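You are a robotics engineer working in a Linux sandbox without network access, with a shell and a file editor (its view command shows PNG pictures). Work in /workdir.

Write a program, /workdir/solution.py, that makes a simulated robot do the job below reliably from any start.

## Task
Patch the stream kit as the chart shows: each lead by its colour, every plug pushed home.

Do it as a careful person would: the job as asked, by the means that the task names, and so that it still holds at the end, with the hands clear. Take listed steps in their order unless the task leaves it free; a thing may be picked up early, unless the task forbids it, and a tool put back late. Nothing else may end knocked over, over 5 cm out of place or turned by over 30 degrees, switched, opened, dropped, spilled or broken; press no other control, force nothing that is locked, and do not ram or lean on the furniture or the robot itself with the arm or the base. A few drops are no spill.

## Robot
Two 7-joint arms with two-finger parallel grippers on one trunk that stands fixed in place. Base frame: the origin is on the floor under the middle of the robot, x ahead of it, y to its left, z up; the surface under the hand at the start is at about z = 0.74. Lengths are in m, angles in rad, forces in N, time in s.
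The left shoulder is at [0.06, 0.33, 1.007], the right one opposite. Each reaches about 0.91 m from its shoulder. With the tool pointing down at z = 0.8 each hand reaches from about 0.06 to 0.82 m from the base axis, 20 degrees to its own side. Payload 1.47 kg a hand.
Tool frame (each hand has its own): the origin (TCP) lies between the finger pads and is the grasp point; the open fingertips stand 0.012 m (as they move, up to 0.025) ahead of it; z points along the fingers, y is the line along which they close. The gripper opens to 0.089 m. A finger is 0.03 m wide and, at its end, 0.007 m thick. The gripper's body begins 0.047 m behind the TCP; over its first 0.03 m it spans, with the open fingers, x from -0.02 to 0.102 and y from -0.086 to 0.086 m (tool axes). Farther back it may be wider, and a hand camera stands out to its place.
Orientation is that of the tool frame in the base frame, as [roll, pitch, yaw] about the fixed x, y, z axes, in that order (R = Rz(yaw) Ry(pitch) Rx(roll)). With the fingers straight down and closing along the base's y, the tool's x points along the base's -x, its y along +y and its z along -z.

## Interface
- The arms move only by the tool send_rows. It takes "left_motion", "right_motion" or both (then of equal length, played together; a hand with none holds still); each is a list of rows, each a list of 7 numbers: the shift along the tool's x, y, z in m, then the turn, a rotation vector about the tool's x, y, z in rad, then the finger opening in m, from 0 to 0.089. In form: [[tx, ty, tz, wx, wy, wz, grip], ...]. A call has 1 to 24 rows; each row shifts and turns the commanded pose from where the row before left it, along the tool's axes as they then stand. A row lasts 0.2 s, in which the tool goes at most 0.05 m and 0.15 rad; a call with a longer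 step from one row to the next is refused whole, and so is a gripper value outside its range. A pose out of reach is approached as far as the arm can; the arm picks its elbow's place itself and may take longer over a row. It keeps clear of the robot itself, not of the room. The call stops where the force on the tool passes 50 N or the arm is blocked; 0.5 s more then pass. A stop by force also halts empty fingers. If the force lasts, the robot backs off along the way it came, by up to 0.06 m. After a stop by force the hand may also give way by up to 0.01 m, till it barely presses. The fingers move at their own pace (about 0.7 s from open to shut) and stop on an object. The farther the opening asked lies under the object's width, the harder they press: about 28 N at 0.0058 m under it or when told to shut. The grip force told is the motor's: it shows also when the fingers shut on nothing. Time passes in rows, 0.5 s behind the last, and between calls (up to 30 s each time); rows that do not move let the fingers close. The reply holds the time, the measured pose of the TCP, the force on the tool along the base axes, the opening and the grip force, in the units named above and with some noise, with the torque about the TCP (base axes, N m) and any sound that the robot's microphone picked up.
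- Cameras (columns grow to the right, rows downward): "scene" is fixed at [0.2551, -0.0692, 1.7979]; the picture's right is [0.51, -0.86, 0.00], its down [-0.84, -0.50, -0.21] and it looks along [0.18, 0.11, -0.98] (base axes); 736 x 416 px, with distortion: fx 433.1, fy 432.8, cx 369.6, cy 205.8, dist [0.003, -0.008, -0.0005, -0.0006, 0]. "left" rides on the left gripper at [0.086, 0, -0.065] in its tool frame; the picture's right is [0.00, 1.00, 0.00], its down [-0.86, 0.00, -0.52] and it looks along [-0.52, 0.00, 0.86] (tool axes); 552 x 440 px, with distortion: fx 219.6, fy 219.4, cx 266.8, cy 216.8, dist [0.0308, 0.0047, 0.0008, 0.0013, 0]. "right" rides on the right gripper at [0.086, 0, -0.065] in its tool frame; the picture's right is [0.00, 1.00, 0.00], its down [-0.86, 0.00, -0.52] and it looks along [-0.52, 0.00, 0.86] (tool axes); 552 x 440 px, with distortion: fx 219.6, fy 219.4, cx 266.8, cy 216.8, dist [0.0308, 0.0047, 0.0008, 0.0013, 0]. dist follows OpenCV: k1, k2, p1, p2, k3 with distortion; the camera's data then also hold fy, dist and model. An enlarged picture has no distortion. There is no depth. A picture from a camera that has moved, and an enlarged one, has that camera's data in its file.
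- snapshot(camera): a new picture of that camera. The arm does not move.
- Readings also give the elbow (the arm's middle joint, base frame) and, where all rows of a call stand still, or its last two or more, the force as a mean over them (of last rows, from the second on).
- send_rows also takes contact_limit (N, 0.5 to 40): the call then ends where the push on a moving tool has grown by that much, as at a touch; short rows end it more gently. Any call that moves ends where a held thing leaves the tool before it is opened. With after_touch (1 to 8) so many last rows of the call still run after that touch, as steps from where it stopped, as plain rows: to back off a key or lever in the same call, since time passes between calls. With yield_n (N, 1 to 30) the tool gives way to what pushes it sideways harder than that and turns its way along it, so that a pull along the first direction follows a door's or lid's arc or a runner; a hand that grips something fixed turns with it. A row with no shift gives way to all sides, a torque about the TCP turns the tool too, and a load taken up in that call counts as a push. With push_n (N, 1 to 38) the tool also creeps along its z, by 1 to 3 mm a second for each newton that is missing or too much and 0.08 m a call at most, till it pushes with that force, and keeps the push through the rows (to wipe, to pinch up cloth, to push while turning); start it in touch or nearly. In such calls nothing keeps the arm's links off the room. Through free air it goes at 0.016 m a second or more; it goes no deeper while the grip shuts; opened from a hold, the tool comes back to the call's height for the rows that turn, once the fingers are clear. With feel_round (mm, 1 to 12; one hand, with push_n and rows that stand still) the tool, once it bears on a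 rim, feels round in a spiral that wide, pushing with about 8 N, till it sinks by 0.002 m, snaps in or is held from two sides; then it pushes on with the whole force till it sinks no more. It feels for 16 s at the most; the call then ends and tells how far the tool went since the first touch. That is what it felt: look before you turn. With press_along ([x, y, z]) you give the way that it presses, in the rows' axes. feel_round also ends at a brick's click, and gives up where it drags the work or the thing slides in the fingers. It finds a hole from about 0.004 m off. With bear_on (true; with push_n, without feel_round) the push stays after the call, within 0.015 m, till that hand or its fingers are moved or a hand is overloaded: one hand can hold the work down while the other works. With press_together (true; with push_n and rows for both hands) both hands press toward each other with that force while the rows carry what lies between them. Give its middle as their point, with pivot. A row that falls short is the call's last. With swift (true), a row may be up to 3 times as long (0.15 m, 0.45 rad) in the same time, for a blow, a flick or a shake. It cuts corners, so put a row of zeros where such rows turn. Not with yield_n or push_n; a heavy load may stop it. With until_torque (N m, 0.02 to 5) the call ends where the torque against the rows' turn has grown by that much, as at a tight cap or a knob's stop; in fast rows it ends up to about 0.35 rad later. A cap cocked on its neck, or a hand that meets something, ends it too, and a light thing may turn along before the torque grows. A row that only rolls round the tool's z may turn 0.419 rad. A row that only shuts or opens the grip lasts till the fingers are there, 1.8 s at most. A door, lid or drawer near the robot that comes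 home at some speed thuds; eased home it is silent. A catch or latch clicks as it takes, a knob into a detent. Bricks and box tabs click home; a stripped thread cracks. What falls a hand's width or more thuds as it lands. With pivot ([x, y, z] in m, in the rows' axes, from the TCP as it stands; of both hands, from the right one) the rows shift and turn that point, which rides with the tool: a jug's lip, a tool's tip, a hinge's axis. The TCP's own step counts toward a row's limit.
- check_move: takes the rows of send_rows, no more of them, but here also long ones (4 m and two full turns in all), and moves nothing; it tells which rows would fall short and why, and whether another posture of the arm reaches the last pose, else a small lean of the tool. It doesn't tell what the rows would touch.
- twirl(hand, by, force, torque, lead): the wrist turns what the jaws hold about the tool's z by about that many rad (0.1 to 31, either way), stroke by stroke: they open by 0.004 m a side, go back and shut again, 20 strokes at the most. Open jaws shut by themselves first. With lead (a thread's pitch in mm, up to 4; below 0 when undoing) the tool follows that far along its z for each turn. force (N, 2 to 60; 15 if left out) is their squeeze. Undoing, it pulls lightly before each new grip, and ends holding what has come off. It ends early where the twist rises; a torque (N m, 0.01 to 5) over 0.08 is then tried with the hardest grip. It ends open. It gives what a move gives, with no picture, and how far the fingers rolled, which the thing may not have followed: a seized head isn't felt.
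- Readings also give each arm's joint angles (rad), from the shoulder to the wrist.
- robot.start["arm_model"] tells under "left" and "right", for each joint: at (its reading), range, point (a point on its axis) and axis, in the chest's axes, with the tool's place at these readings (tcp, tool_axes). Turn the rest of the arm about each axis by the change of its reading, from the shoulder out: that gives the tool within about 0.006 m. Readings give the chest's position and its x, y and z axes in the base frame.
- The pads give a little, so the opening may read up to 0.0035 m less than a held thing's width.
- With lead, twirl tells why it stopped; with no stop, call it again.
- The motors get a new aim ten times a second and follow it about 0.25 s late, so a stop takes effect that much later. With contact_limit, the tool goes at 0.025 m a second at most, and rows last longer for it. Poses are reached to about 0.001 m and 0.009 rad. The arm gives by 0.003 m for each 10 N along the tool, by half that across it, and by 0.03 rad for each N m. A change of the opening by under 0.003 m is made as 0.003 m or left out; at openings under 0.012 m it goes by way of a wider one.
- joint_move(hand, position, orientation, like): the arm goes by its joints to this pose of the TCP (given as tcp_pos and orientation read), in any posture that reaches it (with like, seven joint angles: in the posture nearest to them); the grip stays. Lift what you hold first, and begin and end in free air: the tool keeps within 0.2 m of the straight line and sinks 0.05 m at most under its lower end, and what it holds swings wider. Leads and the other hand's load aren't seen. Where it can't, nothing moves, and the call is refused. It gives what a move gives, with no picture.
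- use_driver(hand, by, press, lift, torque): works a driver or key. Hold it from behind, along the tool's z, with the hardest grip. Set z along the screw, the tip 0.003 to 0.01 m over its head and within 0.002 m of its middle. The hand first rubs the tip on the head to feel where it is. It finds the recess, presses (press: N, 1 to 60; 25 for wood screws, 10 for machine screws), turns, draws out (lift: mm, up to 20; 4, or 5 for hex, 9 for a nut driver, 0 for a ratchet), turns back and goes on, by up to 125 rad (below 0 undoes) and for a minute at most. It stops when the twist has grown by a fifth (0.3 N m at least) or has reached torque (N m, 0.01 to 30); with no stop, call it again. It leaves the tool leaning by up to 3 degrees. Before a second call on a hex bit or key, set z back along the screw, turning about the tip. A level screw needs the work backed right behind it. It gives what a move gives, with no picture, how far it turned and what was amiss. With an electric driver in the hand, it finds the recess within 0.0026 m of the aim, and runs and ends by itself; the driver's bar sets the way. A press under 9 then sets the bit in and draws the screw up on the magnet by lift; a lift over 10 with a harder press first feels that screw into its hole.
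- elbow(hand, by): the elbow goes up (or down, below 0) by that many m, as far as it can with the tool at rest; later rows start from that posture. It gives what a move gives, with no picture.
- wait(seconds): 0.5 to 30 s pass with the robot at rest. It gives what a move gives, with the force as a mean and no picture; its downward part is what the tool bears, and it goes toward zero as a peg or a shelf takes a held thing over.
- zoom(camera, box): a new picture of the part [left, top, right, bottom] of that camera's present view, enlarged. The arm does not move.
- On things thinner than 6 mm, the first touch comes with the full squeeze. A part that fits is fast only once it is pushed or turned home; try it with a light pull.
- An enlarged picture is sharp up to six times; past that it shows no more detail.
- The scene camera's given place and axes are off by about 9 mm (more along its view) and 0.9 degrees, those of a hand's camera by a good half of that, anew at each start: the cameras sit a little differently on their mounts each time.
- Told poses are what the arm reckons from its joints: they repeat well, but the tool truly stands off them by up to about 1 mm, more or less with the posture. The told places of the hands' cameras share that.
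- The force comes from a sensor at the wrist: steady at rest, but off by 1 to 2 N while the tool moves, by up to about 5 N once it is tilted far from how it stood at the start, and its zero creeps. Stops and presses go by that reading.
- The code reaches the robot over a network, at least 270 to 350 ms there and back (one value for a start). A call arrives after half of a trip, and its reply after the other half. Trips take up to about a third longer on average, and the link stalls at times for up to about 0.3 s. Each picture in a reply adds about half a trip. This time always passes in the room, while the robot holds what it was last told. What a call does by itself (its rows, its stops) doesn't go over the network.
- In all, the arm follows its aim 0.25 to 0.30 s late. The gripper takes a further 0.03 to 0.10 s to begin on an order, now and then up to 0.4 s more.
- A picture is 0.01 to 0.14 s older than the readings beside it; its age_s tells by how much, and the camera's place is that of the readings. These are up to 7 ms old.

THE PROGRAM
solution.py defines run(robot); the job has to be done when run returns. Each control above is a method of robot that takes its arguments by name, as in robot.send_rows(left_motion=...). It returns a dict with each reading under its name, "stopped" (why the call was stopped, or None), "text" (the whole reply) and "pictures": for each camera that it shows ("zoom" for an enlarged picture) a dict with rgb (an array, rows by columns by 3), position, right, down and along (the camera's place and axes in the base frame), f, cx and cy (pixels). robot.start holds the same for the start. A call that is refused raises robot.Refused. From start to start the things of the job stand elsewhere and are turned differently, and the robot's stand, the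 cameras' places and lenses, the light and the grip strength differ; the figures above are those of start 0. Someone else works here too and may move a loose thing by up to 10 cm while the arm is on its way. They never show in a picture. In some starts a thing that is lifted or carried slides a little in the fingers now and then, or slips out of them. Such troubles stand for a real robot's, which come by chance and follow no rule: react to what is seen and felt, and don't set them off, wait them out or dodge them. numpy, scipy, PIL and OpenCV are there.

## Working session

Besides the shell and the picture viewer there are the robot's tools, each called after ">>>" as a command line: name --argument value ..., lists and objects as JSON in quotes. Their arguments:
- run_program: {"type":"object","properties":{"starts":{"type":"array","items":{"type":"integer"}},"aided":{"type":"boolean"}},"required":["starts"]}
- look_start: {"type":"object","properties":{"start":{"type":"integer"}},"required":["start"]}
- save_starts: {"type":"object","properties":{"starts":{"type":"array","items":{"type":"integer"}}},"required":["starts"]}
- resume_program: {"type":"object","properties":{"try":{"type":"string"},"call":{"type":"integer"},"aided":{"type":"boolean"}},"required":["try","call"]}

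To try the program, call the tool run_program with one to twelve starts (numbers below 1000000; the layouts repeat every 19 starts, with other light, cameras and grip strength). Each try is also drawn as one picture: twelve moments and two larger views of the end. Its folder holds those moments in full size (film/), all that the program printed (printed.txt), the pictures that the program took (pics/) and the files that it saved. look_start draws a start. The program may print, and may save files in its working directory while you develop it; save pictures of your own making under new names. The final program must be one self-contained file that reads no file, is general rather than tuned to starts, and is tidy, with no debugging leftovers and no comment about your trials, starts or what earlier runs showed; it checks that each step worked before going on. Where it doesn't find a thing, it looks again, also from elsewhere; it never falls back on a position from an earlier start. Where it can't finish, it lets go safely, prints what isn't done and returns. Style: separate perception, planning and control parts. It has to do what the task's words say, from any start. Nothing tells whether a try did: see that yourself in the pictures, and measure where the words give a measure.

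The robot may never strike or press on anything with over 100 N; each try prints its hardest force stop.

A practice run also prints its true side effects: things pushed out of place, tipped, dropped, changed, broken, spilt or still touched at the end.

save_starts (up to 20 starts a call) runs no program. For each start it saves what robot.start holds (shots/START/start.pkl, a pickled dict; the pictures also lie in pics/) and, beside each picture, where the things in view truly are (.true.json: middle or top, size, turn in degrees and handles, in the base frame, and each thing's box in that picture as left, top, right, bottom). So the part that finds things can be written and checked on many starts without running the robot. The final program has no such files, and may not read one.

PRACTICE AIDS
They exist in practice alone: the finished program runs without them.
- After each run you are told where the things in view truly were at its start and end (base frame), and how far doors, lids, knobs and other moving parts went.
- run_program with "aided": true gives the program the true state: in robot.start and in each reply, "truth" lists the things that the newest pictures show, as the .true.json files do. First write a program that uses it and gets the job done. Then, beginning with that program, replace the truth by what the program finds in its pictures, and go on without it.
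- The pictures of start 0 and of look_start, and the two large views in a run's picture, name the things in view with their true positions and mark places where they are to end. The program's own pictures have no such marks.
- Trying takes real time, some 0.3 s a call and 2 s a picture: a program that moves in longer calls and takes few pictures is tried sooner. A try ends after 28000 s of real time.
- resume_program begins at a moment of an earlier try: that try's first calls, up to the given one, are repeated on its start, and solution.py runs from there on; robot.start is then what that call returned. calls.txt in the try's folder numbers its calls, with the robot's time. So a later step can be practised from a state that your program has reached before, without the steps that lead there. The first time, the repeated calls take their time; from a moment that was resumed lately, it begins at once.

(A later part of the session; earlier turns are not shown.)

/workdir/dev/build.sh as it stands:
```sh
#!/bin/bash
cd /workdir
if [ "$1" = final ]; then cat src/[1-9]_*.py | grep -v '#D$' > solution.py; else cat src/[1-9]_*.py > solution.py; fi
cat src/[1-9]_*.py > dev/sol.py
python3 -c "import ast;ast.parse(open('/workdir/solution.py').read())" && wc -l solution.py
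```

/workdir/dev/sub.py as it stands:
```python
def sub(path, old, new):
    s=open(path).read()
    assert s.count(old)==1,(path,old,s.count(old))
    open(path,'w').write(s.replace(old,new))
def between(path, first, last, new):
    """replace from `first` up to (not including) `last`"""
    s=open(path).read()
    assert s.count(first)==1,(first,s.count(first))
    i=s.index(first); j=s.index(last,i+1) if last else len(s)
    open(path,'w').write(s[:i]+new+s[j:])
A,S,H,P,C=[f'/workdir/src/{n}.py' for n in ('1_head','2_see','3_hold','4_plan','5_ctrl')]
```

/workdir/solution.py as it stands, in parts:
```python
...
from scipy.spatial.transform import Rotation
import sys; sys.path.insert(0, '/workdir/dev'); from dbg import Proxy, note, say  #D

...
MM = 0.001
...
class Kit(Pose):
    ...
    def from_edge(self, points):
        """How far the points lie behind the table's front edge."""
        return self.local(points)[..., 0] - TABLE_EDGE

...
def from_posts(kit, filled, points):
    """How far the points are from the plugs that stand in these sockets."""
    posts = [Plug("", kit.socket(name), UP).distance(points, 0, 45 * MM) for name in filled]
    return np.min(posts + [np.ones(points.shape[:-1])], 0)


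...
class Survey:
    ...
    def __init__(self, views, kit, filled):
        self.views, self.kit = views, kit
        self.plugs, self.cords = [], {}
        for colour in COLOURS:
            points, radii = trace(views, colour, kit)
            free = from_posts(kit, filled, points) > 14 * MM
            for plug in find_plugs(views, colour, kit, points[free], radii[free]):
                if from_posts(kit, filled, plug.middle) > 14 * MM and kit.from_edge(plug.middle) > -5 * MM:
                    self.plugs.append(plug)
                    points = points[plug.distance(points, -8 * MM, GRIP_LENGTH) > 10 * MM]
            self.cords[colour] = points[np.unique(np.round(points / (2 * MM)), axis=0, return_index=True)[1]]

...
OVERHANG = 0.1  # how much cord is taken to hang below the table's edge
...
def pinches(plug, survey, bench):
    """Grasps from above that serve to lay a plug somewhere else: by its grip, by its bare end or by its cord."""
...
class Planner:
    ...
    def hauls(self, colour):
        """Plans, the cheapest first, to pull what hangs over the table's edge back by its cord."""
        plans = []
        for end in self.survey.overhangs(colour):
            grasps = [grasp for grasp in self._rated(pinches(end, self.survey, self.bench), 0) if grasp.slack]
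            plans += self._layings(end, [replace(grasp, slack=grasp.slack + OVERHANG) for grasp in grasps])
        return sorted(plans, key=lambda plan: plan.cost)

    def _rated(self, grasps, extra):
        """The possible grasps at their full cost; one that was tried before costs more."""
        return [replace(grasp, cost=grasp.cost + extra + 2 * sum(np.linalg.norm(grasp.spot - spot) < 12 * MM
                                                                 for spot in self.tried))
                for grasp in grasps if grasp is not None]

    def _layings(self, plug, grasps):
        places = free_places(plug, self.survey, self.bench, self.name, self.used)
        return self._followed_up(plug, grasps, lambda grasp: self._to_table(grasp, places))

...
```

```bash
cd /workdir && sed -n 370,724p src/5_ctrl.py
```

```text
        arm.move(grasp.entry.shifted(17 * MM * UP), limit=8)
        if not arm.move(grasp.entry, limit=4):
            if arm.pose.p[2] - grasp.entry.p[2] > 3 * MM:
                raise Setback("a finger landed on something")
            grasp = replace(grasp, shut=grasp.shut.shifted((arm.pose.p[2] + 0.7 * MM - grasp.shut.p[2]) * UP))
        arm.move(grasp.shut, opening=0)
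        if abs(arm.width - grasp.width) > 2 * MM:
            arm.grip(0)
        if not -3.5 * MM < arm.width - grasp.width < (7 if grasp.plug.shape.keyed else 3.5) * MM:
            raise Setback("the fingers did not close on the plug")
        return replace(grasp, shut=arm.pose)

    def take(self, arm, grasp):
        """Close the fingers as planned; gives the grasp as it was made."""
        self.tried.append(grasp.spot)
        try:
            return self.descend(arm, grasp)
        except Setback:
            self.let_go(arm, grasp.opening)
            raise

    def let_go(self, arm, opening):
        arm.grip(opening)
        self.rise(arm)

    def lay(self, arm, grasp, place):
        """Lay what the hand holds down at the place or, if it is held up on the way, where it came from."""
        *way, down = laying_way(arm.pose, grasp, place, self.bench(arm))
        if not arm.draw(*way, limit=6):
            say('   lay stopped')  #D
            place, down = grasp.plug, grasp.shut
            arm.draw(down.shifted((arm.pose.p[2] - down.p[2]) * UP), limit=6)
        arm.draw(down, limit=4)
        note('laid', view=arm.look(place.middle, 300, above_fingers=False), grasp=grasp, place=place)  #D
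        wide = (55 * MM, 40 * MM) if grasp.slack else ()  # a freed cord springs about
        roomy = (opening for opening in wide if self.bench(arm).clearance(arm.pose, opening) > 4 * MM)
        self.let_go(arm, next(roomy, arm.width + 13 * MM))
        self.last_seen[place.colour] = [place.middle]
        return place

    def put_aside(self, arm, grasp):
        """Lay a plug that did not go in down again, in front of where the hand is now."""
        arm.grip(0)
        if not arm.holds_plug:
            self.let_go(arm, TRAVEL_OPENING)
            return grasp.plug
        x, y, _ = arm.kit.local(arm.pose.p)
        places = [lying_at(grasp.plug.colour, arm.kit, -0.12, y + dy, 90 * DEG) for dy in (0, 0.06, -0.06) if x > -0.05]
        handy = (place for place in places if arm.reaches(*laying_way(arm.pose, grasp, place, self.bench(arm))))
        return self.lay(arm, grasp, next(handy, grasp.plug))

    # ---- Plugging in ----

    def shot(self, arm, held):
        """A picture of the plug in the fingers, with the hand's pose."""
        arm.check_hold()
        view = arm.look(arm.pose.place(held.at(22 * MM)), 175, above_fingers=False)
        note('held', stage='', view=view, held=held, hand=arm.pose, kit=arm.kit)  #D
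        return view, arm.pose

    def see_held(self, shots, guess):
        """The plug as it lies in the fingers now, and whether a keyed nose is wide."""
        held, wide = measure_held(shots, guess)
        say('   held', round(held.score, 2), wide, 'dtip', ((held.tip - guess.tip) / MM).round(1), 'dang', round(np.degrees(np.arcsin(held.axis[0]) - np.arcsin(guess.axis[0])), 1))  #D
        if held.score < 0.35 or held.axis @ guess.axis < np.cos(22 * DEG):
            raise Setback("the plug lies askew in the fingers")
        return held, wide

    def nose_wide(self, name):
        """As last seen; else as is usual, for a lead's loose end rolls over when the other one goes in."""
        return self.noses.get(name, any(other in self.filled for other in PATCH_CHART[self.colour_for[name]]))

    def carry(self, arm, held, name):
        """Bring the held plug, turned upright, to just before its socket; gives the hand's heading there."""
        options = []
        for cost, heading, way in routes(arm.pose, held, name, self.bench(arm), self.nose_wide(name)):
            room = arm.chain.follow(along(way, 0.1, 0.45), arm.joints[None])
            options.append((cost + min(strain(room)[0], 3), heading, way))
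        for cost, heading, way in sorted(options, key=lambda option: option[0]):
            if arm.reaches(*way[1:]):
                say('   carry', round(heading / DEG), round(cost, 2))  #D
                if not arm.move(*way[1:-1], limit=9):
                    raise Setback("the plug was held up on its way")
                return heading
        raise Setback("the arm cannot bring the plug to its socket like this")

    def sight(self, arm, guess, heading, name):
        """Bring the plug over its socket; gives the plug in the fingers and the socket, as seen on the way."""
        socket = arm.kit.socket(name)
        shots, views = [self.shot(arm, guess)], [arm.look(socket, 100, above_fingers=False)]
        arm.draw(*(upright(guess, heading, socket + height * UP) for height in (22 * MM, 12 * MM)), limit=7)
        shots.append(self.shot(arm, guess))
        held, _ = self.see_held(shots, guess)
        socket = pinpoint(views + [shots[-1][0]], name, socket)
        say('   socket off', (socket - arm.kit.socket(name)) / MM)  #D
        return held, socket

    def touch(self, arm, held, heading, spot, rest):
        """Set the tip down lightly at this spot on the devices' top; gives how far below the spot it gets."""
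        def depth():
            return spot[2] - arm.pose.place(held.tip)[2]

        arm.draw(upright(held, heading, spot + 5 * MM * UP), limit=6)
        arm.move(upright(held, heading, spot - 7 * MM * UP), limit=4, step=3 * MM)
        if depth() < 6 * MM:
            arm.press(5, rest)
        say('   tip', ((arm.pose.place(held.tip) - spot) / MM).round(1), (arm.force - rest).round(1))  #D
        arm.check_hold()
        if depth() < -8 * MM or np.linalg.norm((arm.pose.place(held.tip) - spot)[:2]) > 5 * MM:
            raise Setback("something is in the way at the socket")
        return depth()

    def enter(self, arm, held, heading, socket, rest):
        """Feel for the socket's mouth with the tip; gives the plug in the fingers as it went in, or None.

        A keyed nose sinks only a little, so the top is touched first. That also tells how far from the
        camera the tip is. A plug that misses has most likely swung in the fingers, and one that sinks
        after several misses may only have folded over.
        """
        if held.shape.keyed:
            sunk = self.touch(arm, held, heading, socket - 15 * MM * arm.kit.R[:, 0], rest)
            ray = unit(held.tip - arm.mount.p)
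            if abs(sunk) < 3.5 * MM:
                held = replace(held, rear=held.rear - sunk * ray / (ray @ held.axis))
            arm.shift(6 * MM * UP)
        for misses, (swing, aside) in enumerate(PROBES):
            trial = held.pivoted(np.array([0, swing, 0]), PINCH)
            spot = socket + aside * level(heading + 90 * DEG)
            if self.touch(arm, trial, heading, spot, rest) > (2.2 if held.shape.keyed else 5) * MM:
                say('   entered', round(swing / DEG), aside)  #D
                if misses > 2:
                    self.see_held([self.shot(arm, trial)], trial)
                return trial
            arm.shift(6 * MM * UP)
        return None

    def press_home(self, arm, name, rest, most, lowest):
        """Push ever harder, and at last rock the plug, until it snaps in; seat it, and take the load off again.

        A hand that gets below the lowest height has slid along the plug.
        """
        def rocking(angle):
            pivot = arm.pose.local(arm.kit.socket(name) - 5 * MM * UP)
            return {"turns": rocking_turns(angle), "pivot": pivot.tolist()}

        def pushes():
            for force in range(13, most + 1, 5):
                for _ in range(8):
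                    before = arm.pose.p[2]
                    yield force, {}
                    if before - arm.pose.p[2] < 1.2 * MM:
                        break
                if force >= 28:
                    yield force - 5, rocking(2 * DEG)
            yield most, rocking(4 * DEG)

        arm.snapped = False
        for force, options in pushes():
            going = arm.press(force, rest, **options)
            say('   push', force, len(options), arm.force - rest, round((arm.pose.p[2] - lowest) / MM, 1), arm.snapped)  #D
            if not going or arm.snapped or arm.pose.p[2] < lowest:
                break
        if arm.snapped:
            self.snapped.add(name)
            arm.press(max(force, 20), rest)
            say('   push after', arm.force - rest, round((arm.pose.p[2] - lowest) / MM, 1))  #D
        for _ in range(2):
            arm.press(2, rest)

    def push_in(self, arm, held, heading, socket, name, rest):
        """Push the entered plug home. False if that failed and the plug has been lifted again."""
        home = upright(held, heading, socket - home_depth(held.shape) * UP).p[2]
        self.press_home(arm, name, rest, 33, home - 4 * MM)
        note('athome', socket=socket, name=name, snapped=arm.snapped)  #D
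        if arm.snapped or -2 * MM < arm.pose.p[2] - home < 6 * MM:
            return True
        return not arm.draw(upright(held, heading, socket + 12 * MM * UP), limit=8)

    def plug_in(self, arm, grasp, name):
        """Bring the grasped plug to the socket and push it in."""
        arm.draw(*self.bench(arm).way_up(arm.pose, grasp.width, 0.06), limit=8)
        if arm.width > 2 * GRIP_RADIUS + 1.5 * MM:
            raise Setback("the plug lies askew in the fingers, or something is caught with it")
        guess = grasp.held
        held, self.noses[name] = self.see_held([self.shot(arm, guess)], guess)
        if np.linalg.norm(held.tip - guess.tip) > 5 * MM:
            guess = held.centred()
        heading = self.carry(arm, guess, name)
        for _ in range(2):
            held, socket = self.sight(arm, guess, heading, name)
            rest = arm.force
            held = self.enter(arm, held, heading, socket, rest)
            if held is not None and self.push_in(arm, held, heading, socket, name, rest):
                return
            arm.draw(upright(guess, heading, socket + arm.kit.R @ BEFORE_SOCKET), limit=7)
        raise Setback("the plug did not go into the socket")

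    def withdraw(self, arm, name):
        """Leave the plug in the socket, and see how it stands."""
        arm.grip(RELEASE_OPENING)
        arm.move(backed_off(arm.pose), limit=8)
        self.judge(arm, name, arm.look(arm.kit.socket(name) + 20 * MM * UP, 140, above_fingers=False))
        arm.shift(0.05 * UP + 0.02 * level(azimuth_of(arm.pose.R[:, 0])), limit=6)
        self.rise(arm)

    def judge(self, arm, name, view):
        """Note what the picture shows of this socket's plug."""
        plug = standing_plug(view, arm.kit.socket(name), self.colour_for[name])
        note('judge', view=view, kit=arm.kit, name=name, plug=plug)  #D
        self.filled.pop(name, None)
        self.home.discard(name)
        if plug is not None:
            self.filled[name] = plug
            say('   JUDGE', name, round(plug.score, 2), round(gap_under(plug, arm.kit) / MM, 1))  #D
            if gap_under(plug, arm.kit) < (LATCHED_GAP if name in self.snapped else SEATED_GAP):
                self.home.add(name)
            else:
                self.snapped.discard(name)

    def carry_out(self, plan, name):
        """Take the plug and put it into the socket, or lay it down; gives it where it then lies, if it does."""
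        arm = self.arms[plan.side]
        grasp = self.take(arm, plan.grasp)
        if plan.place is not None:
            self.used_places[name].append(plan.place)
            return self.lay(arm, grasp, plan.place)
        try:
            self.plug_in(arm, grasp, name)
        except Setback as setback:
            print(f"{name}: {setback}")
            say('SETBACK', setback)  #D
            at_socket = np.linalg.norm(arm.pose.p - arm.kit.socket(name)) < 0.12
            laid = self.put_aside(arm, grasp)
            if at_socket:
                self.inspect(name)
            return laid
        self.withdraw(arm, name)
        if name in self.home and gap_under(self.filled[name], arm.kit) > SEATED_GAP:
            self.home.discard(name)  # it has latched short of its seat
        return None

    def planner(self, survey, name):
        chains = {side: arm.chain for side, arm in self.arms.items()}
        postures = {side: arm.joints for side, arm in self.arms.items()}
        bench = Bench(survey.kit, self.filled)
        return Planner(survey, bench, name, chains, postures, self.used_places[name], self.tried)

    def approach(self, plans):
        """The first of these plans that its arm accepts, with the hand brought over the grasp; or None."""
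        for plan in plans[:8]:
            say('PLAN', plan.side, 'lay' if plan.place else 'plug', plan.plug.middle, 'width', plan.grasp.width, 'slack', plan.grasp.slack, 'open', round(plan.grasp.opening, 3), 'angle', round(np.degrees(np.arcsin(plan.grasp.held.axis[0]))), 'cost', round(plan.grasp.cost, 2), round(plan.cost, 2), plan.posture.round(2), plan.place and plan.place.middle)  #D
            arm, entry = self.use(plan.side), plan.grasp.entry
            if self.travel(arm, entry.shifted(APPROACH), plan.posture) and arm.reaches(entry, *plan.way):
                return plan
        return None

    def haul_in(self, name):
        """Pull this socket's lead back where it hangs over the table's edge. False if it does not, or cannot be."""
        colour = self.colour_for[name]
        if colour not in self.brinks:
            return False
        survey = self.survey(self.brinks.pop(colour) + [0.08, -0.025, 0])
        say('HAUL', [(end.rear, end.axis) for end in survey.overhangs(colour)])  #D
        plan = self.approach(self.planner(survey, name).hauls(colour))
        if plan is not None:
            self.carry_out(plan, name)
        return plan is not None

    def serve(self, name):
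        """Find a plug of the right colour and carry out the best plan for it."""
        colour = self.colour_for[name]
        for survey, plugs in islice(self.search(colour), 2):
            if name in self.filled:
                return
            first = first_end(plugs, self.first_ends.get(colour))
            plan = self.approach(self.planner(survey, name).plans(plugs, first, self.nose_wide(name)))
            if plan is not None:
                laid = self.carry_out(plan, name)
                if first is not None:
                    self.first_ends[colour] = (laid if laid and plan.plug is first else first).middle
                return
        if name not in self.filled and not self.haul_in(name):
            raise Setback("no plug could be taken")

    def finish(self, name):
        """Push a plug that stands in its socket home, with the fingertips on its rear shoulder."""
        plug = self.filled[name]
        bench = Bench(self.arms[self.active].kit, set(self.filled) - {name})
        for side in sorted(self.arms, key=lambda side: abs(self.arms[side].chain.shoulder[1] - plug.rear[1])):
            for pose in cap_poses(plug, bench):
                arm, beside = self.use(side), pose.shifted(-10 * MM * UP)
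                if self.travel(arm, backed_off(beside).shifted(0.1 * UP)) and arm.reaches(backed_off(beside), beside):
                    arm.move(backed_off(beside), opening=CAP_OPENING, limit=8)
                    arm.move(beside, pose.shifted(3 * MM * UP), limit=8)
                    arm.grip(9.5 * MM)
                    self.press_home(arm, name, arm.force, 23 if name in self.snapped else 38, pose.p[2] - 0.04)
                    return self.withdraw(arm, name)
        raise Setback("the plug could not be reached")

    def inspect(self, name):
        """Look at a socket from the front, and from other sides where that shows no plug that is home."""
        socket = self.arms[self.active].kit.socket(name)
        arm = self.looker(socket)
        for back, side in ((0, 38), (30, 25), (-28, 28)):
            view = self.look_from(arm, socket + 15 * MM * UP, back, side, 0.29, width=120)
            if view is not None:
                self.judge(arm, name, view)
            if name in self.home:
                return

    def complete(self, name):
        """Work at one socket till its plug is home; give up for now when the same thing goes wrong thrice."""
        setbacks = []
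        for _ in range(8):
            if name in self.home or any(setbacks.count(reason) > 2 for reason in setbacks):
                return
            say('=====', name)  #D
            try:
                self.finish(name) if name in self.filled else self.serve(name)
            except Setback as setback:
                setbacks.append(str(setback))
                print(f"{name}: {setback}")
                say('SETBACK', setback)  #D

    def patch(self):
        self.prepare()
        for _ in range(3):
            for name in self.order:
                self.complete(name)
            for name in reversed(self.order):
                self.inspect(name)
            if len(self.home) == len(self.order):
                return

    def stand_back(self):
        """Leave the hand that was at work empty and clear of the kit, as far as that goes without force."""
        arm = self.arms[self.active or "right"]
        try:
            if arm.kit is not None:
                self.let_go(arm, max(TRAVEL_OPENING, arm.opening))
            self.park(arm)
        except Caught as trouble:
            print(f"The hand stays where it is: {trouble}.")


def run(robot):
    robot = Proxy(robot)  #D
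    patcher = Patcher(robot)
    try:
        patcher.patch()
    except (Setback, Caught, robot.Refused) as trouble:
        print(f"Stopped: {trouble}.")
    patcher.stand_back()
    missing = [name for name in patcher.order if name not in patcher.home]
    print(f"Not done: no plug is home in {', '.join(missing)}." if missing else "All ten plugs are home.")
```

```bash
cd /workdir && cat > /tmp/e1.py <<'EOF'
import sys; sys.path.insert(0,'/workdir/dev')
from sub import *
sub(S, """                if from_posts(kit, filled, plug.middle) > 14 * MM and kit.from_edge(plug.middle) > -5 * MM:
""", """                on_table = kit.from_edge(plug.middle) > (-5 if plug.score > 0.7 else 15) * MM
                if on_table and from_posts(kit, filled, plug.middle) > 14 * MM:
""")
sub(P, """            grasps = [grasp for grasp in self._rated(pinches(end, self.survey, self.bench), 0) if grasp.slack]
            plans += self._layings(end, [replace(grasp, slack=grasp.slack + OVERHANG) for grasp in grasps])
""", """            grasps = self._rated(pinches(end, self.survey, self.bench), 0)
            plans += self._layings(end, [replace(grasp, slack=grasp.slack + OVERHANG)
                                         for grasp in grasps if grasp.slack > 20 * MM])
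""")
EOF
python3 /tmp/e1.py && dev/build.sh final && awk 'length>120' solution.py | wc -l && grep -n "say(\|note('\|dbg\|#D" solution.py; python3 -m pyflakes solution.py 2>&1 | head; cp solution.py dev/final_044.py; diff dev/final_040.py dev/final_044.py
```

```text
1963 solution.py
0
python3.13: No module named pyflakes
40a41
> TABLE_EDGE = -261 * MM
176a178,181
>     def from_edge(self, points):
>         """How far the points lie behind the table's front edge."""
>         return self.local(points)[..., 0] - TABLE_EDGE
> 
568a574,582
> def bridged(cord, plug):
>     """The cord's points, with the gap filled in where it runs along or under this plug, which hides it."""
>     s = (cord - plug.rear) @ plug.axis
>     beside = (plug.distance(cord, -np.inf, np.inf) < 14 * MM) & (s > -BOOT_LENGTH) & (s < GRIP_LENGTH + 10 * MM)
>     near = cord[beside][np.argsort(s[beside])]
>     gaps = [(a, b) for a, b in zip(near, near[1:]) if (b - a) @ plug.axis > 10 * MM]
>     return np.concatenate([cord, *(np.linspace(a, b, int(np.linalg.norm(b - a) / (1.5 * MM))) for a, b in gaps)])
> 
> 
579c593,594
<                 if from_posts(kit, filled, plug.middle) > 14 * MM:
---
>                 on_table = kit.from_edge(plug.middle) > (-5 if plug.score > 0.7 else 15) * MM
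>                 if on_table and from_posts(kit, filled, plug.middle) > 14 * MM:
582a598,600
>         for colour, plug in product(COLOURS, self.plugs):
>             if colour != plug.colour:
>                 self.cords[colour] = bridged(self.cords[colour], plug)
597a616,627
>     def overhangs(self, colour):
>         """Stand-ins for a plug that hangs out of sight: one wherever this cord runs over the table's edge."""
>         cord, ends = self.cords[colour], []
>         inset = self.kit.from_edge(cord)
>         brink = (np.abs(inset) < 10 * MM) & (cord[:, 2] < self.kit.table + 30 * MM)
>         for point in spread(cord[brink], -np.abs(inset[brink]), 30 * MM):
>             inner = cord[(np.linalg.norm(cord - point, axis=1) < 30 * MM) & (inset > self.kit.from_edge(point))]
>             if len(inner) > 5:
>                 course = unit(point - inner.mean(0))
>                 ends.append(Plug(colour, point + BOOT_LENGTH * course, course))
>         return ends
> 
738a769
> OVERHANG = 0.1  # how much cord is taken to hang below the table's edge
1027,1028c1058,1059
<     places = []
<     for x, dy, azimuth in product(np.arange(-0.09, -0.205, -0.016), np.arange(-0.12, 0.13, 0.03), (75, 100, 125)):
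---
>     places, front = [], TABLE_EDGE + (0.12 if kit.from_edge(plug.middle) < 0.02 else 0.056)
>     for x, dy, azimuth in product(np.arange(-0.09, front, -0.016), np.arange(-0.12, 0.13, 0.03), (75, 100, 125)):
1176c1207
<     def __init__(self, survey, bench, name, chains, postures, used):
---
>     def __init__(self, survey, bench, name, chains, postures, used, tried):
1178,1186c1209
<         self.chains, self.postures, self.used = chains, postures, used
< 
<     def plans(self, plugs, first, wide, tried):
<         """The cheapest first. A doubtful plug costs more, and so do a wrong first end and a grasp that was tried."""
<         def rated(plug, grasps):
<             extra = 6 * max(0, 0.8 - plug.score) + 4 * (first not in (None, plug))
<             return [replace(grasp, cost=grasp.cost + extra + 2 * sum(np.linalg.norm(grasp.spot - spot) < 12 * MM
<                                                                      for spot in tried))
<                     for grasp in grasps if grasp is not None]
---
>         self.chains, self.postures, self.used, self.tried = chains, postures, used, tried
1187a1211,1213
>     def plans(self, plugs, first, wide):
>         """The cheapest first. A doubtful plug costs more, and so does a wrong first end."""
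>         extras = {plug: 6 * max(0, 0.8 - plug.score) + 4 * (first not in (None, plug)) for plug in plugs}
1190c1216
<             grasps = rated(plug, slanted_grasps(plug, Clutter(self.survey, plug), self.bench))
---
>             grasps = self._rated(slanted_grasps(plug, Clutter(self.survey, plug), self.bench), extras[plug])
1194,1196c1220
<                 places = free_places(plug, self.survey, self.bench, self.name, self.used)
<                 grasps = rated(plug, pinches(plug, self.survey, self.bench))
<                 plans += self._followed_up(plug, grasps, lambda grasp: self._to_table(grasp, places))
---
>                 plans += self._layings(plug, self._rated(pinches(plug, self.survey, self.bench), extras[plug]))
1198a1223,1241
>     def hauls(self, colour):
>         """Plans, the cheapest first, to pull what hangs over the table's edge back by its cord."""
>         plans = []
>         for end in self.survey.overhangs(colour):
>             grasps = self._rated(pinches(end, self.survey, self.bench), 0)
>             plans += self._layings(end, [replace(grasp, slack=grasp.slack + OVERHANG)
>                                          for grasp in grasps if grasp.slack > 20 * MM])
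>         return sorted(plans, key=lambda plan: plan.cost)
> 
>     def _rated(self, grasps, extra):
>         """The possible grasps at their full cost; one that was tried before costs more."""
>         return [replace(grasp, cost=grasp.cost + extra + 2 * sum(np.linalg.norm(grasp.spot - spot) < 12 * MM
>                                                                  for spot in self.tried))
>                 for grasp in grasps if grasp is not None]
> 
>     def _layings(self, plug, grasps):
>         places = free_places(plug, self.survey, self.bench, self.name, self.used)
>         return self._followed_up(plug, grasps, lambda grasp: self._to_table(grasp, places))
> 
1389a1433
>         self.brinks = {}  # where each lead's cord was last seen to leave the table
1542a1587
>         self.brinks.update({colour: end.rear for colour in COLOURS for end in survey.overhangs(colour)})
1789c1834
<     def carry_out(self, arm, plan, name):
---
>     def carry_out(self, plan, name):
1790a1836
>         arm = self.arms[plan.side]
1808a1855,1879
>     def planner(self, survey, name):
>         chains = {side: arm.chain for side, arm in self.arms.items()}
>         postures = {side: arm.joints for side, arm in self.arms.items()}
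>         bench = Bench(survey.kit, self.filled)
>         return Planner(survey, bench, name, chains, postures, self.used_places[name], self.tried)
> 
>     def approach(self, plans):
>         """The first of these plans that its arm accepts, with the hand brought over the grasp; or None."""
>         for plan in plans[:8]:
>             arm, entry = self.use(plan.side), plan.grasp.entry
>             if self.travel(arm, entry.shifted(APPROACH), plan.posture) and arm.reaches(entry, *plan.way):
>                 return plan
>         return None
> 
>     def haul_in(self, name):
>         """Pull this socket's lead back where it hangs over the table's edge. False if it does not, or cannot be."""
>         colour = self.colour_for[name]
>         if colour not in self.brinks:
>             return False
>         survey = self.survey(self.brinks.pop(colour) + [0.08, -0.025, 0])
>         plan = self.approach(self.planner(survey, name).hauls(colour))
>         if plan is not None:
>             self.carry_out(plan, name)
>         return plan is not None
> 
1810c1881
<         """Find a plug of the right colour and carry out the best plan for it that an arm accepts."""
---
>         """Find a plug of the right colour and carry out the best plan for it."""
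1812d1882
<         chains = {side: arm.chain for side, arm in self.arms.items()}
1817,1826c1887,1893
<             postures = {side: arm.joints for side, arm in self.arms.items()}
<             planner = Planner(survey, Bench(survey.kit, self.filled), name, chains, postures, self.used_places[name])
<             for plan in planner.plans(plugs, first, self.nose_wide(name), self.tried)[:8]:
<                 arm, entry = self.use(plan.side), plan.grasp.entry
<                 if self.travel(arm, entry.shifted(APPROACH), plan.posture) and arm.reaches(entry, *plan.way):
<                     laid = self.carry_out(arm, plan, name)
<                     if first is not None:
<                         self.first_ends[colour] = (laid if laid and plan.plug is first else first).middle
<                     return
<         if name not in self.filled:
---
>             plan = self.approach(self.planner(survey, name).plans(plugs, first, self.nose_wide(name)))
>             if plan is not None:
>                 laid = self.carry_out(plan, name)
>                 if first is not None:
>                     self.first_ends[colour] = (laid if laid and plan.plug is first else first).middle
>                 return
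>         if name not in self.filled and not self.haul_in(name):
```

>>> run_program --starts '[312,313,314,315,316,317,318,319,320,321,322,323]' --aided false

```text
start 312: the program ran to its end; ended at 1127 s after 535 calls; force stops 0; side effects: none; picture: runs/044_start312/film.png
truly, at the start (base frame, m): red lead middle [0.464, 0.047, 0.743]; red plug middle [0.468, 0.185, 0.747], turned 28.0 degrees; red plug middle [0.513, 0.176, 0.747], turned 13.0 degrees; blue lead middle [0.377, 0.23, 0.743]; blue plug middle [0.404, 0.365, 0.747], turned 5.0 degrees; blue plug middle [0.447, 0.349, 0.747], turned -11.0 degrees; yellow lead middle [0.36, -0.058, 0.743]; yellow plug middle [0.333, 0.078, 0.747], turned 20.0 degrees; yellow plug middle [0.38, 0.079, 0.747], turned 164.0 degrees; green lead middle [0.445, -0.193, 0.743]; green plug middle [0.452, -0.056, 0.747], turned 25.0 degrees; green plug middle [0.497, -0.065, 0.747], turned 74.0 degrees; purple lead middle [0.368, -0.331, 0.743]; purple plug middle [0.33, -0.207, 0.747], turned -78.0 degrees; purple plug middle [0.376, -0.202, 0.747], turned -90.0 degrees; patch chart middle [0.811, -0.015, 0.873], turned -81.0 degrees
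truly, at the end (base frame, m): red lead middle [0.56, 0.208, 0.871]; red plug middle [0.562, 0.365, 0.79], turned -37.0 degrees; red plug middle [0.562, 0.08, 0.79], turned -76.0 degrees; blue lead middle [0.553, 0.16, 0.851]; blue plug middle [0.562, 0.235, 0.79], turned -60.0 degrees; blue plug middle [0.562, 0.04, 0.79], turned -81.0 degrees; yellow lead middle [0.513, -0.146, 0.811]; yellow plug middle [0.562, -0.04, 0.79], turned -40.0 degrees; yellow plug middle [0.562, -0.178, 0.79], turned -83.0 degrees; green lead middle [0.539, -0.226, 0.802]; green plug middle [0.562, -0.08, 0.79], turned -18.0 degrees; green plug middle [0.562, -0.325, 0.79], turned -69.0 degrees; purple lead middle [0.528, -0.344, 0.813]; purple plug middle [0.562, -0.222, 0.799], turned 90.0 degrees; purple plug middle [0.562, -0.435, 0.799], turned -91.0 degrees
All ten plugs are home.

start 313: the program ran to its end; ended at 1572 s after 741 calls; force stops 0; side effects: none; picture: runs/044_start313/film.png
truly, at the start (base frame, m): red lead middle [0.401, -0.016, 0.743]; red plug middle [0.356, 0.108, 0.747], turned 37.0 degrees; red plug middle [0.399, 0.124, 0.747], turned 32.0 degrees; blue lead middle [0.27, 0.092, 0.743]; blue plug middle [0.253, 0.229, 0.747], turned 16.0 degrees; blue plug middle [0.299, 0.227, 0.747], turned 14.0 degrees; yellow lead middle [0.255, -0.154, 0.743]; yellow plug middle [0.229, -0.019, 0.747], turned 104.0 degrees; yellow plug middle [0.274, -0.017, 0.747], turned 166.0 degrees; green lead middle [0.407, -0.279, 0.743]; green plug middle [0.36, -0.159, 0.747], turned 42.0 degrees; green plug middle [0.401, -0.138, 0.747], turned 166.0 degrees; purple lead middle [0.322, -0.402, 0.743]; purple plug middle [0.27, -0.287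, 0.747], turned -67.0 degrees; purple plug middle [0.315, -0.269, 0.747], turned 98.0 degrees; patch chart middle [0.651, 0.029, 0.873], turned -90.0 degrees
truly, at the end (base frame, m): red lead middle [0.435, 0.145, 0.863]; red plug middle [0.462, 0.315, 0.79], turned -71.0 degrees; red plug middle [0.462, 0.03, 0.79], turned -84.0 degrees; blue lead middle [0.451, 0.11, 0.848]; blue plug middle [0.462, 0.185, 0.79], turned -39.0 degrees; blue plug middle [0.462, -0.01, 0.79], turned -90.0 degrees; yellow lead middle [0.426, -0.197, 0.804]; yellow plug middle [0.462, -0.09, 0.79], turned 9.0 degrees; yellow plug middle [0.462, -0.228, 0.79], turned -82.0 degrees; green lead middle [0.421, -0.285, 0.818]; green plug middle [0.462, -0.13, 0.79], turned -25.0 degrees; green plug middle [0.462, -0.375, 0.79], turned -72.0 degrees; purple lead middle [0.436, -0.382, 0.827]; purple plug middle [0.462, -0.272, 0.799], turned 90.0 degrees; purple plug middle [0.462, -0.485, 0.799], turned -92.0 degrees
SCREEN IN: the fingers did not close on the plug
ENCODER NET: the plug lies askew in the fingers
All ten plugs are home.

start 314: the program ran to its end; ended at 1096 s after 512 calls; force stops 0; side effects: none; picture: runs/044_start314/film.png
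truly, at the start (base frame, m): red lead middle [0.387, 0.02, 0.743]; red plug middle [0.34, 0.15, 0.747], turned 23.0 degrees; red plug middle [0.385, 0.158, 0.747], turned 32.0 degrees; blue lead middle [0.289, 0.132, 0.743]; blue plug middle [0.307, 0.269, 0.747], turned 6.0 degrees; blue plug middle [0.351, 0.256, 0.747], turned -7.0 degrees; yellow lead middle [0.249, -0.177, 0.743]; yellow plug middle [0.237, -0.039, 0.747], turned 72.0 degrees; yellow plug middle [0.283, -0.043, 0.747], turned 142.0 degrees; green lead middle [0.398, -0.257, 0.743]; green plug middle [0.34, -0.137, 0.747], turned 32.0 degrees; green plug middle [0.382, -0.118, 0.747], turned -171.0 degrees; purple lead middle [0.226, -0.439, 0.743]; purple plug middle [0.278, -0.32, 0.747], turned -98.0 degrees; patch chart middle [0.681, 0.03, 0.873], turned -93.0 degrees
truly, at the end (base frame, m): red lead middle [0.457, 0.15, 0.873]; red plug middle [0.462, 0.315, 0.79], turned -38.0 degrees; red plug middle [0.462, 0.03, 0.79], turned -76.0 degrees; blue lead middle [0.451, 0.112, 0.848]; blue plug middle [0.462, 0.185, 0.79], turned -69.0 degrees; blue plug middle [0.462, -0.01, 0.79], turned -86.0 degrees; green lead middle [0.427, -0.277, 0.818]; green plug middle [0.462, -0.375, 0.79], turned -76.0 degrees; purple lead middle [0.444, -0.377, 0.83]; purple plug middle [0.462, -0.485, 0.799], turned -91.0 degrees
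All ten plugs are home.

start 315: the program ran to its end; ended at 1380 s after 663 calls; force stops 0; side effects: none; picture: runs/044_start315/film.png
truly, at the start (base frame, m): red lead middle [0.438, 0.193, 0.743]; red plug middle [0.447, 0.331, 0.747], turned 12.0 degrees; red plug middle [0.492, 0.32, 0.747], turned 38.0 degrees; blue lead middle [0.324, 0.354, 0.742]; blue plug middle [0.381, 0.479, 0.747], turned -34.0 degrees; blue plug middle [0.419, 0.453, 0.747], turned -34.0 degrees; yellow lead middle [0.393, 0.024, 0.743]; yellow plug middle [0.338, 0.15, 0.747], turned 167.0 degrees; yellow plug middle [0.382, 0.161, 0.747], turned 156.0 degrees; green lead middle [0.441, -0.111, 0.743]; green plug middle [0.471, 0.024, 0.747], turned 154.0 degrees; green plug middle [0.514, 0.006, 0.747], turned 47.0 degrees; purple lead middle [0.469, -0.276, 0.743]; purple plug middle [0.471, -0.146, 0.747], turned -89.0 degrees; purple plug middle [0.516, -0.155, 0.747], turned -110.0 degrees
truly, at the end (base frame, m): red lead middle [0.537, 0.297, 0.864]; red plug middle [0.562, 0.465, 0.79], turned -35.0 degrees; red plug middle [0.562, 0.18, 0.79], turned -76.0 degrees; blue lead middle [0.553, 0.259, 0.846]; blue plug middle [0.562, 0.335, 0.79], turned -57.0 degrees; blue plug middle [0.562, 0.14, 0.79], turned -77.0 degrees; yellow lead middle [0.512, -0.043, 0.807]; yellow plug middle [0.562, 0.06, 0.79], turned -54.0 degrees; yellow plug middle [0.562, -0.078, 0.79], turned -95.0 degrees; green lead middle [0.524, -0.136, 0.836]; green plug middle [0.562, 0.02, 0.79], turned -9.0 degrees; green plug middle [0.562, -0.225, 0.79], turned -74.0 degrees; purple lead middle [0.532, -0.228, 0.821]; purple plug middle [0.562, -0.334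, 0.799], turned -90.0 degrees
SWITCHER VIEW: the fingers did not close on the plug
All ten plugs are home.

start 316: the program ran to its end; ended at 1229 s after 587 calls; force stops 0; side effects: none; picture: runs/044_start316/film.png
truly, at the start (base frame, m): red lead middle [0.433, 0.135, 0.743]; red plug middle [0.378, 0.26, 0.747], turned 27.0 degrees; red plug middle [0.422, 0.274, 0.747], turned 30.0 degrees; blue lead middle [0.261, 0.274, 0.741]; blue plug middle [0.309, 0.403, 0.747], turned -30.0 degrees; blue plug middle [0.349, 0.38, 0.747], turned -30.0 degrees; yellow lead middle [0.35, -0.08, 0.743]; yellow plug middle [0.317, 0.054, 0.747], turned 149.0 degrees; yellow plug middle [0.363, 0.057, 0.747], turned 152.0 degrees; green lead middle [0.399, -0.221, 0.743]; green plug middle [0.393, -0.083, 0.747], turned 160.0 degrees; green plug middle [0.438, -0.089, 0.747], turned 115.0 degrees; purple lead middle [0.282, -0.4, 0.743]; purple plug middle [0.3, -0.272, 0.747], turned -102.0 degrees; purple plug middle [0.344, -0.286, 0.747], turned -108.0 degrees; patch chart middle [0.758, -0.105, 0.873], turned -85.0 degrees
truly, at the end (base frame, m): red lead middle [0.485, 0.201, 0.826]; red plug middle [0.512, 0.365, 0.79], turned 69.0 degrees; red plug middle [0.512, 0.08, 0.79], turned -76.0 degrees; blue lead middle [0.469, 0.132, 0.814]; blue plug middle [0.512, 0.235, 0.79], turned -39.0 degrees; blue plug middle [0.512, 0.04, 0.79], turned -76.0 degrees; yellow lead middle [0.473, -0.145, 0.805]; yellow plug middle [0.512, -0.04, 0.79], turned 13.0 degrees; yellow plug middle [0.512, -0.178, 0.79], turned -92.0 degrees; green lead middle [0.469, -0.234, 0.821]; green plug middle [0.512, -0.08, 0.79], turned -53.0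 degrees; green plug middle [0.512, -0.325, 0.79], turned -66.0 degrees; purple lead middle [0.49, -0.331, 0.827]; purple plug middle [0.512, -0.435, 0.799], turned -91.0 degrees
All ten plugs are home.

start 317: the program ran to its end; ended at 1645 s after 754 calls; force stops 0; side effects: none; picture: runs/044_start317/film.png
truly, at the start (base frame, m): red lead middle [0.553, 0.044, 0.743]; red plug middle [0.511, 0.169, 0.747], turned 35.0 degrees; red plug middle [0.554, 0.184, 0.747], turned 33.0 degrees; blue lead middle [0.502, 0.288, 0.743]; blue plug middle [0.414, 0.394, 0.747], turned 53.0 degrees; blue plug middle [0.453, 0.417, 0.747], turned 40.0 degrees; yellow lead middle [0.476, -0.113, 0.744]; yellow plug middle [0.407, 0.007, 0.747], turned -160.0 degrees; yellow plug middle [0.45, 0.022, 0.747], turned -160.0 degrees; green lead middle [0.515, -0.235, 0.745]; green plug middle [0.524, -0.143, 0.747], turned -159.0 degrees; green plug middle [0.536, -0.117, 0.747], turned -157.0 degrees; purple lead middle [0.442, -0.409, 0.743]; purple plug middle [0.402, -0.286, 0.747], turned -71.0 degrees; purple plug middle [0.447, -0.28, 0.747], turned -91.0 degrees; patch chart middle [0.839, -0.127, 0.873], turned -77.0 degrees
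truly, at the end (base frame, m): red lead middle [0.571, 0.196, 0.835]; red plug middle [0.612, 0.365, 0.79], turned -71.0 degrees; red plug middle [0.612, 0.08, 0.79], turned -90.0 degrees; blue lead middle [0.562, 0.129, 0.818]; blue plug middle [0.612, 0.235, 0.79], turned -52.0 degrees; blue plug middle [0.612, 0.04, 0.79], turned -87.0 degrees; yellow lead middle [0.563, -0.143, 0.805]; yellow plug middle [0.612, -0.04, 0.79], turned -18.0 degrees; yellow plug middle [0.612, -0.178, 0.79], turned -76.0 degrees; green lead middle [0.606, -0.215, 0.815]; green plug middle [0.612, -0.08, 0.79], turned 105.0 degrees; green plug middle [0.612, -0.325, 0.79], turned 110.0 degrees; purple lead middle [0.644, -0.307, 0.805]; purple plug middle [0.612, -0.222, 0.799], turned 90.0 degrees; purple plug middle [0.612, -0.435, 0.799], turned 90.0 degrees
MODEM NET: the plug lies askew in the fingers
All ten plugs are home.

start 318: the program ran to its end; ended at 1313 s after 626 calls; force stops 0; side effects: none; picture: runs/044_start318/film.png
truly, at the start (base frame, m): red lead middle [0.442, 0.174, 0.743]; red plug middle [0.462, 0.313, 0.747], turned 118.0 degrees; red plug middle [0.502, 0.289, 0.747], turned -19.0 degrees; blue lead middle [0.43, 0.37, 0.743]; blue plug middle [0.389, 0.481, 0.747], turned 65.0 degrees; blue plug middle [0.426, 0.508, 0.747], turned 41.0 degrees; yellow lead middle [0.359, -0.006, 0.743]; yellow plug middle [0.36, 0.132, 0.747], turned 142.0 degrees; yellow plug middle [0.405, 0.124, 0.747], turned 76.0 degrees; green lead middle [0.46, -0.149, 0.743]; green plug middle [0.463, -0.009, 0.747], turned -10.0 degrees; green plug middle [0.507, -0.024, 0.747], turned 142.0 degrees; purple lead middle [0.415, -0.291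, 0.743]; purple plug middle [0.367, -0.17, 0.747], turned -69.0 degrees; purple plug middle [0.412, -0.161, 0.747], turned -72.0 degrees
truly, at the end (base frame, m): red lead middle [0.545, 0.295, 0.845]; red plug middle [0.562, 0.465, 0.79], turned 84.0 degrees; red plug middle [0.562, 0.18, 0.79], turned -85.0 degrees; blue lead middle [0.536, 0.262, 0.855]; blue plug middle [0.562, 0.335, 0.79], turned -71.0 degrees; blue plug middle [0.562, 0.14, 0.79], turned -79.0 degrees; yellow lead middle [0.521, -0.048, 0.806]; yellow plug middle [0.562, 0.06, 0.79], turned -27.0 degrees; yellow plug middle [0.562, -0.078, 0.79], turned -79.0 degrees; green lead middle [0.525, -0.14, 0.841]; green plug middle [0.562, 0.02, 0.79], turned -39.0 degrees; green plug middle [0.562, -0.225, 0.79], turned -60.0 degrees; purple lead middle [0.538, -0.23, 0.831]; purple plug middle [0.562, -0.122, 0.799], turned 90.0 degrees; purple plug middle [0.562, -0.335, 0.799], turned -91.0 degrees
MODEM NET: the plug was held up on its way
All ten plugs are home.

start 319: the program ran to its end; ended at 1143 s after 529 calls; force stops 0; side effects: none; picture: runs/044_start319/film.png
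truly, at the start (base frame, m): red lead middle [0.383, 0.076, 0.743]; red plug middle [0.375, 0.214, 0.747], turned 68.0 degrees; red plug middle [0.421, 0.209, 0.747], turned 17.0 degrees; blue lead middle [0.394, 0.269, 0.743]; blue plug middle [0.421, 0.405, 0.747], turned 4.0 degrees; blue plug middle [0.464, 0.388, 0.747], turned -10.0 degrees; yellow lead middle [0.274, -0.102, 0.743]; yellow plug middle [0.294, 0.035, 0.747], turned -17.0 degrees; yellow plug middle [0.337, 0.02, 0.747], turned -17.0 degrees; green lead middle [0.362, -0.207, 0.743]; green plug middle [0.394, -0.073, 0.747], turned 31.0 degrees; green plug middle [0.437, -0.091, 0.747], turned 97.0 degrees; purple lead middle [0.275, -0.359, 0.743]; purple plug middle [0.299, -0.231, 0.747], turned -98.0 degrees; purple plug middle [0.342, -0.248, 0.748], turned -111.0 degrees; patch chart middle [0.746, -0.095, 0.873], turned -75.0 degrees
truly, at the end (base frame, m): red lead middle [0.525, 0.271, 0.867]; red plug middle [0.512, 0.13, 0.79], turned -72.0 degrees; red plug middle [0.512, 0.415, 0.79], turned -165.0 degrees; blue lead middle [0.47, 0.159, 0.801]; blue plug middle [0.512, 0.285, 0.79], turned -79.0 degrees; blue plug middle [0.512, 0.09, 0.79], turned -77.0 degrees; yellow lead middle [0.465, -0.097, 0.812]; yellow plug middle [0.512, 0.01, 0.79], turned -35.0 degrees; yellow plug middle [0.512, -0.128, 0.79], turned -73.0 degrees; green lead middle [0.478, -0.182, 0.812]; green plug middle [0.512, -0.03, 0.79], turned -5.0 degrees; green plug middle [0.512, -0.275, 0.79], turned -68.0 degrees; purple lead middle [0.492, -0.279, 0.826]; purple plug middle [0.512, -0.385, 0.799], turned -91.0 degrees
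All ten plugs are home.

start 320: the program ran to its end; ended at 1337 s after 624 calls; force stops 0; side effects: none; picture: runs/044_start320/film.png
truly, at the start (base frame, m): red lead middle [0.454, 0.219, 0.743]; red plug middle [0.412, 0.344, 0.747], turned 37.0 degrees; red plug middle [0.456, 0.359, 0.747], turned 31.0 degrees; blue lead middle [0.32, 0.369, 0.743]; blue plug middle [0.296, 0.505, 0.747], turned 26.0 degrees; blue plug middle [0.342, 0.505, 0.747], turned 10.0 degrees; yellow lead middle [0.325, 0.004, 0.743]; yellow plug middle [0.294, 0.087, 0.747], turned 133.0 degrees; yellow plug middle [0.339, 0.098, 0.747], turned 165.0 degrees; green lead middle [0.367, -0.096, 0.743]; green plug middle [0.415, 0.034, 0.747], turned 146.0 degrees; green plug middle [0.455, 0.01, 0.747], turned 133.0 degrees; purple lead middle [0.312, -0.204, 0.744]; purple plug middle [0.285, -0.077, 0.747], turned -38.0 degrees; purple plug middle [0.331, -0.076, 0.748], turned -89.0 degrees; patch chart middle [0.7, 0.218, 0.873], turned -89.0 degrees
truly, at the end (base frame, m): red lead middle [0.511, 0.362, 0.867]; red plug middle [0.512, 0.515, 0.79], turned -57.0 degrees; red plug middle [0.512, 0.23, 0.79], turned -78.0 degrees; blue lead middle [0.502, 0.312, 0.848]; blue plug middle [0.512, 0.385, 0.79], turned -39.0 degrees; blue plug middle [0.512, 0.19, 0.79], turned -88.0 degrees; yellow lead middle [0.491, 0.019, 0.864]; yellow plug middle [0.512, 0.11, 0.79], turned -74.0 degrees; yellow plug middle [0.512, -0.028, 0.79], turned -84.0 degrees; green lead middle [0.47, -0.073, 0.815]; green plug middle [0.512, 0.07, 0.79], turned -38.0 degrees; green plug middle [0.512, -0.175, 0.79], turned -61.0 degrees; purple lead middle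 [0.45, -0.2, 0.836]; purple plug middle [0.512, -0.072, 0.799], turned -90.0 degrees; purple plug middle [0.512, -0.285, 0.799], turned -91.0 degrees
SWITCHER PGM: the fingers did not close on the plug
All ten plugs are home.

start 321: the program ran to its end; ended at 1309 s after 598 calls; force stops 0; side effects: none; picture: runs/044_start321/film.png
truly, at the start (base frame, m): red lead middle [0.37, 0.048, 0.743]; red plug middle [0.377, 0.186, 0.747], turned 96.0 degrees; red plug middle [0.422, 0.176, 0.747], turned 29.0 degrees; blue lead middle [0.378, 0.261, 0.743]; blue plug middle [0.398, 0.391, 0.747], turned 8.0 degrees; blue plug middle [0.444, 0.385, 0.747], turned -1.0 degrees; yellow lead middle [0.257, -0.175, 0.739]; yellow plug middle [0.288, -0.04, 0.747], turned -24.0 degrees; yellow plug middle [0.33, -0.059, 0.747], turned -24.0 degrees; green lead middle [0.4, -0.264, 0.743]; green plug middle [0.419, -0.126, 0.747], turned -16.0 degrees; green plug middle [0.462, -0.144, 0.747], turned 141.0 degrees; purple lead middle [0.344, -0.468, 0.743]; purple plug middle [0.304, -0.344, 0.747], turned -72.0 degrees; purple plug middle [0.349, -0.338, 0.747], turned -78.0 degrees
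truly, at the end (base frame, m): red lead middle [0.489, 0.133, 0.837]; red plug middle [0.512, 0.315, 0.79], turned -25.0 degrees; red plug middle [0.512, 0.03, 0.79], turned -86.0 degrees; blue lead middle [0.467, 0.082, 0.808]; blue plug middle [0.512, 0.185, 0.79], turned -39.0 degrees; blue plug middle [0.512, -0.01, 0.79], turned -82.0 degrees; yellow lead middle [0.471, -0.199, 0.805]; yellow plug middle [0.512, -0.09, 0.79], turned -36.0 degrees; yellow plug middle [0.512, -0.228, 0.79], turned -58.0 degrees; green lead middle [0.484, -0.266, 0.836]; green plug middle [0.512, -0.13, 0.79], turned 10.0 degrees; green plug middle [0.512, -0.375, 0.79], turned -60.0 degrees; purple lead middle [0.466, -0.384, 0.805]; purple plug middle [0.512, -0.272, 0.799], turned 89.0 degrees; purple plug middle [0.512, -0.485, 0.799], turned -90.0 degrees
SWITCHER VIEW: a finger landed on something
All ten plugs are home.

start 322: the program ran to its end; ended at 1353 s after 628 calls; force stops 0; side effects: none; picture: runs/044_start322/film.png
truly, at the start (base frame, m): red lead middle [0.413, 0.101, 0.743]; red plug middle [0.415, 0.221, 0.747], turned 36.0 degrees; red plug middle [0.461, 0.226, 0.747], turned 152.0 degrees; blue lead middle [0.349, 0.419, 0.743]; blue plug middle [0.409, 0.543, 0.747], turned -10.0 degrees; blue plug middle [0.447, 0.516, 0.747], turned -26.0 degrees; yellow lead middle [0.357, -0.086, 0.743]; yellow plug middle [0.293, 0.036, 0.747], turned 84.0 degrees; yellow plug middle [0.337, 0.05, 0.747], turned 176.0 degrees; green lead middle [0.381, -0.125, 0.746]; green plug middle [0.417, 0.007, 0.747], turned 116.0 degrees; green plug middle [0.458, -0.013, 0.747], turned -21.0 degrees; purple lead middle [0.385, -0.29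, 0.743]; purple plug middle [0.307, -0.187, 0.747], turned -53.0 degrees; purple plug middle [0.348, -0.166, 0.747], turned 123.0 degrees
truly, at the end (base frame, m): red lead middle [0.496, 0.307, 0.861]; red plug middle [0.512, 0.465, 0.79], turned -74.0 degrees; red plug middle [0.512, 0.18, 0.79], turned -89.0 degrees; blue lead middle [0.497, 0.261, 0.848]; blue plug middle [0.512, 0.335, 0.79], turned -39.0 degrees; blue plug middle [0.512, 0.14, 0.79], turned -87.0 degrees; yellow lead middle [0.469, -0.049, 0.81]; yellow plug middle [0.512, 0.06, 0.79], turned -23.0 degrees; yellow plug middle [0.512, -0.078, 0.79], turned -83.0 degrees; green lead middle [0.534, -0.107, 0.885]; green plug middle [0.512, 0.02, 0.79], turned -23.0 degrees; green plug middle [0.512, -0.225, 0.79], turned -21.0 degrees; purple lead middle [0.482, -0.245, 0.81]; purple plug middle [0.512, -0.122, 0.799], turned 90.0 degrees; purple plug middle [0.512, -0.336, 0.799], turned -90.0 degrees
SWITCHER IN 2: a finger landed on something
All ten plugs are home.

start 323: the program ran to its end; ended at 1262 s after 614 calls; force stops 0; side effects: none; picture: runs/044_start323/film.png
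truly, at the start (base frame, m): red lead middle [0.439, 0.171, 0.745]; red plug middle [0.478, 0.304, 0.747], turned -26.0 degrees; red plug middle [0.519, 0.283, 0.747], turned -24.0 degrees; blue lead middle [0.459, 0.162, 0.744]; blue plug middle [0.369, 0.271, 0.748], turned -57.0 degrees; blue plug middle [0.41, 0.288, 0.748], turned -62.0 degrees; yellow lead middle [0.381, -0.182, 0.744]; yellow plug middle [0.362, -0.045, 0.747], turned 180.0 degrees; yellow plug middle [0.407, -0.048, 0.747], turned 177.0 degrees; green lead middle [0.412, -0.257, 0.744]; green plug middle [0.461, -0.13, 0.748], turned 162.0 degrees; green plug middle [0.503, -0.152, 0.747], turned 3.0 degrees; purple lead middle [0.371, -0.319, 0.745]; purple plug middle [0.336, -0.197, 0.747], turned -6.0 degrees; purple plug middle [0.359, -0.191, 0.752], turned -100.0 degrees
truly, at the end (base frame, m): red lead middle [0.524, 0.198, 0.836]; red plug middle [0.562, 0.365, 0.79], turned -8.0 degrees; red plug middle [0.562, 0.08, 0.79], turned -75.0 degrees; blue lead middle [0.521, 0.129, 0.819]; blue plug middle [0.562, 0.235, 0.79], turned 16.0 degrees; blue plug middle [0.562, 0.04, 0.79], turned -78.0 degrees; yellow lead middle [0.531, -0.153, 0.813]; yellow plug middle [0.562, -0.04, 0.79], turned 7.0 degrees; yellow plug middle [0.562, -0.178, 0.79], turned -88.0 degrees; green lead middle [0.533, -0.216, 0.817]; green plug middle [0.562, -0.08, 0.79], turned -110.0 degrees; green plug middle [0.562, -0.325, 0.79], turned -68.0 degrees; purple lead middle [0.524, -0.346, 0.832]; purple plug middle [0.562, -0.222, 0.799], turned 90.0 degrees; purple plug middle [0.562, -0.435, 0.799], turned -91.0 degrees
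All ten plugs are home.
```

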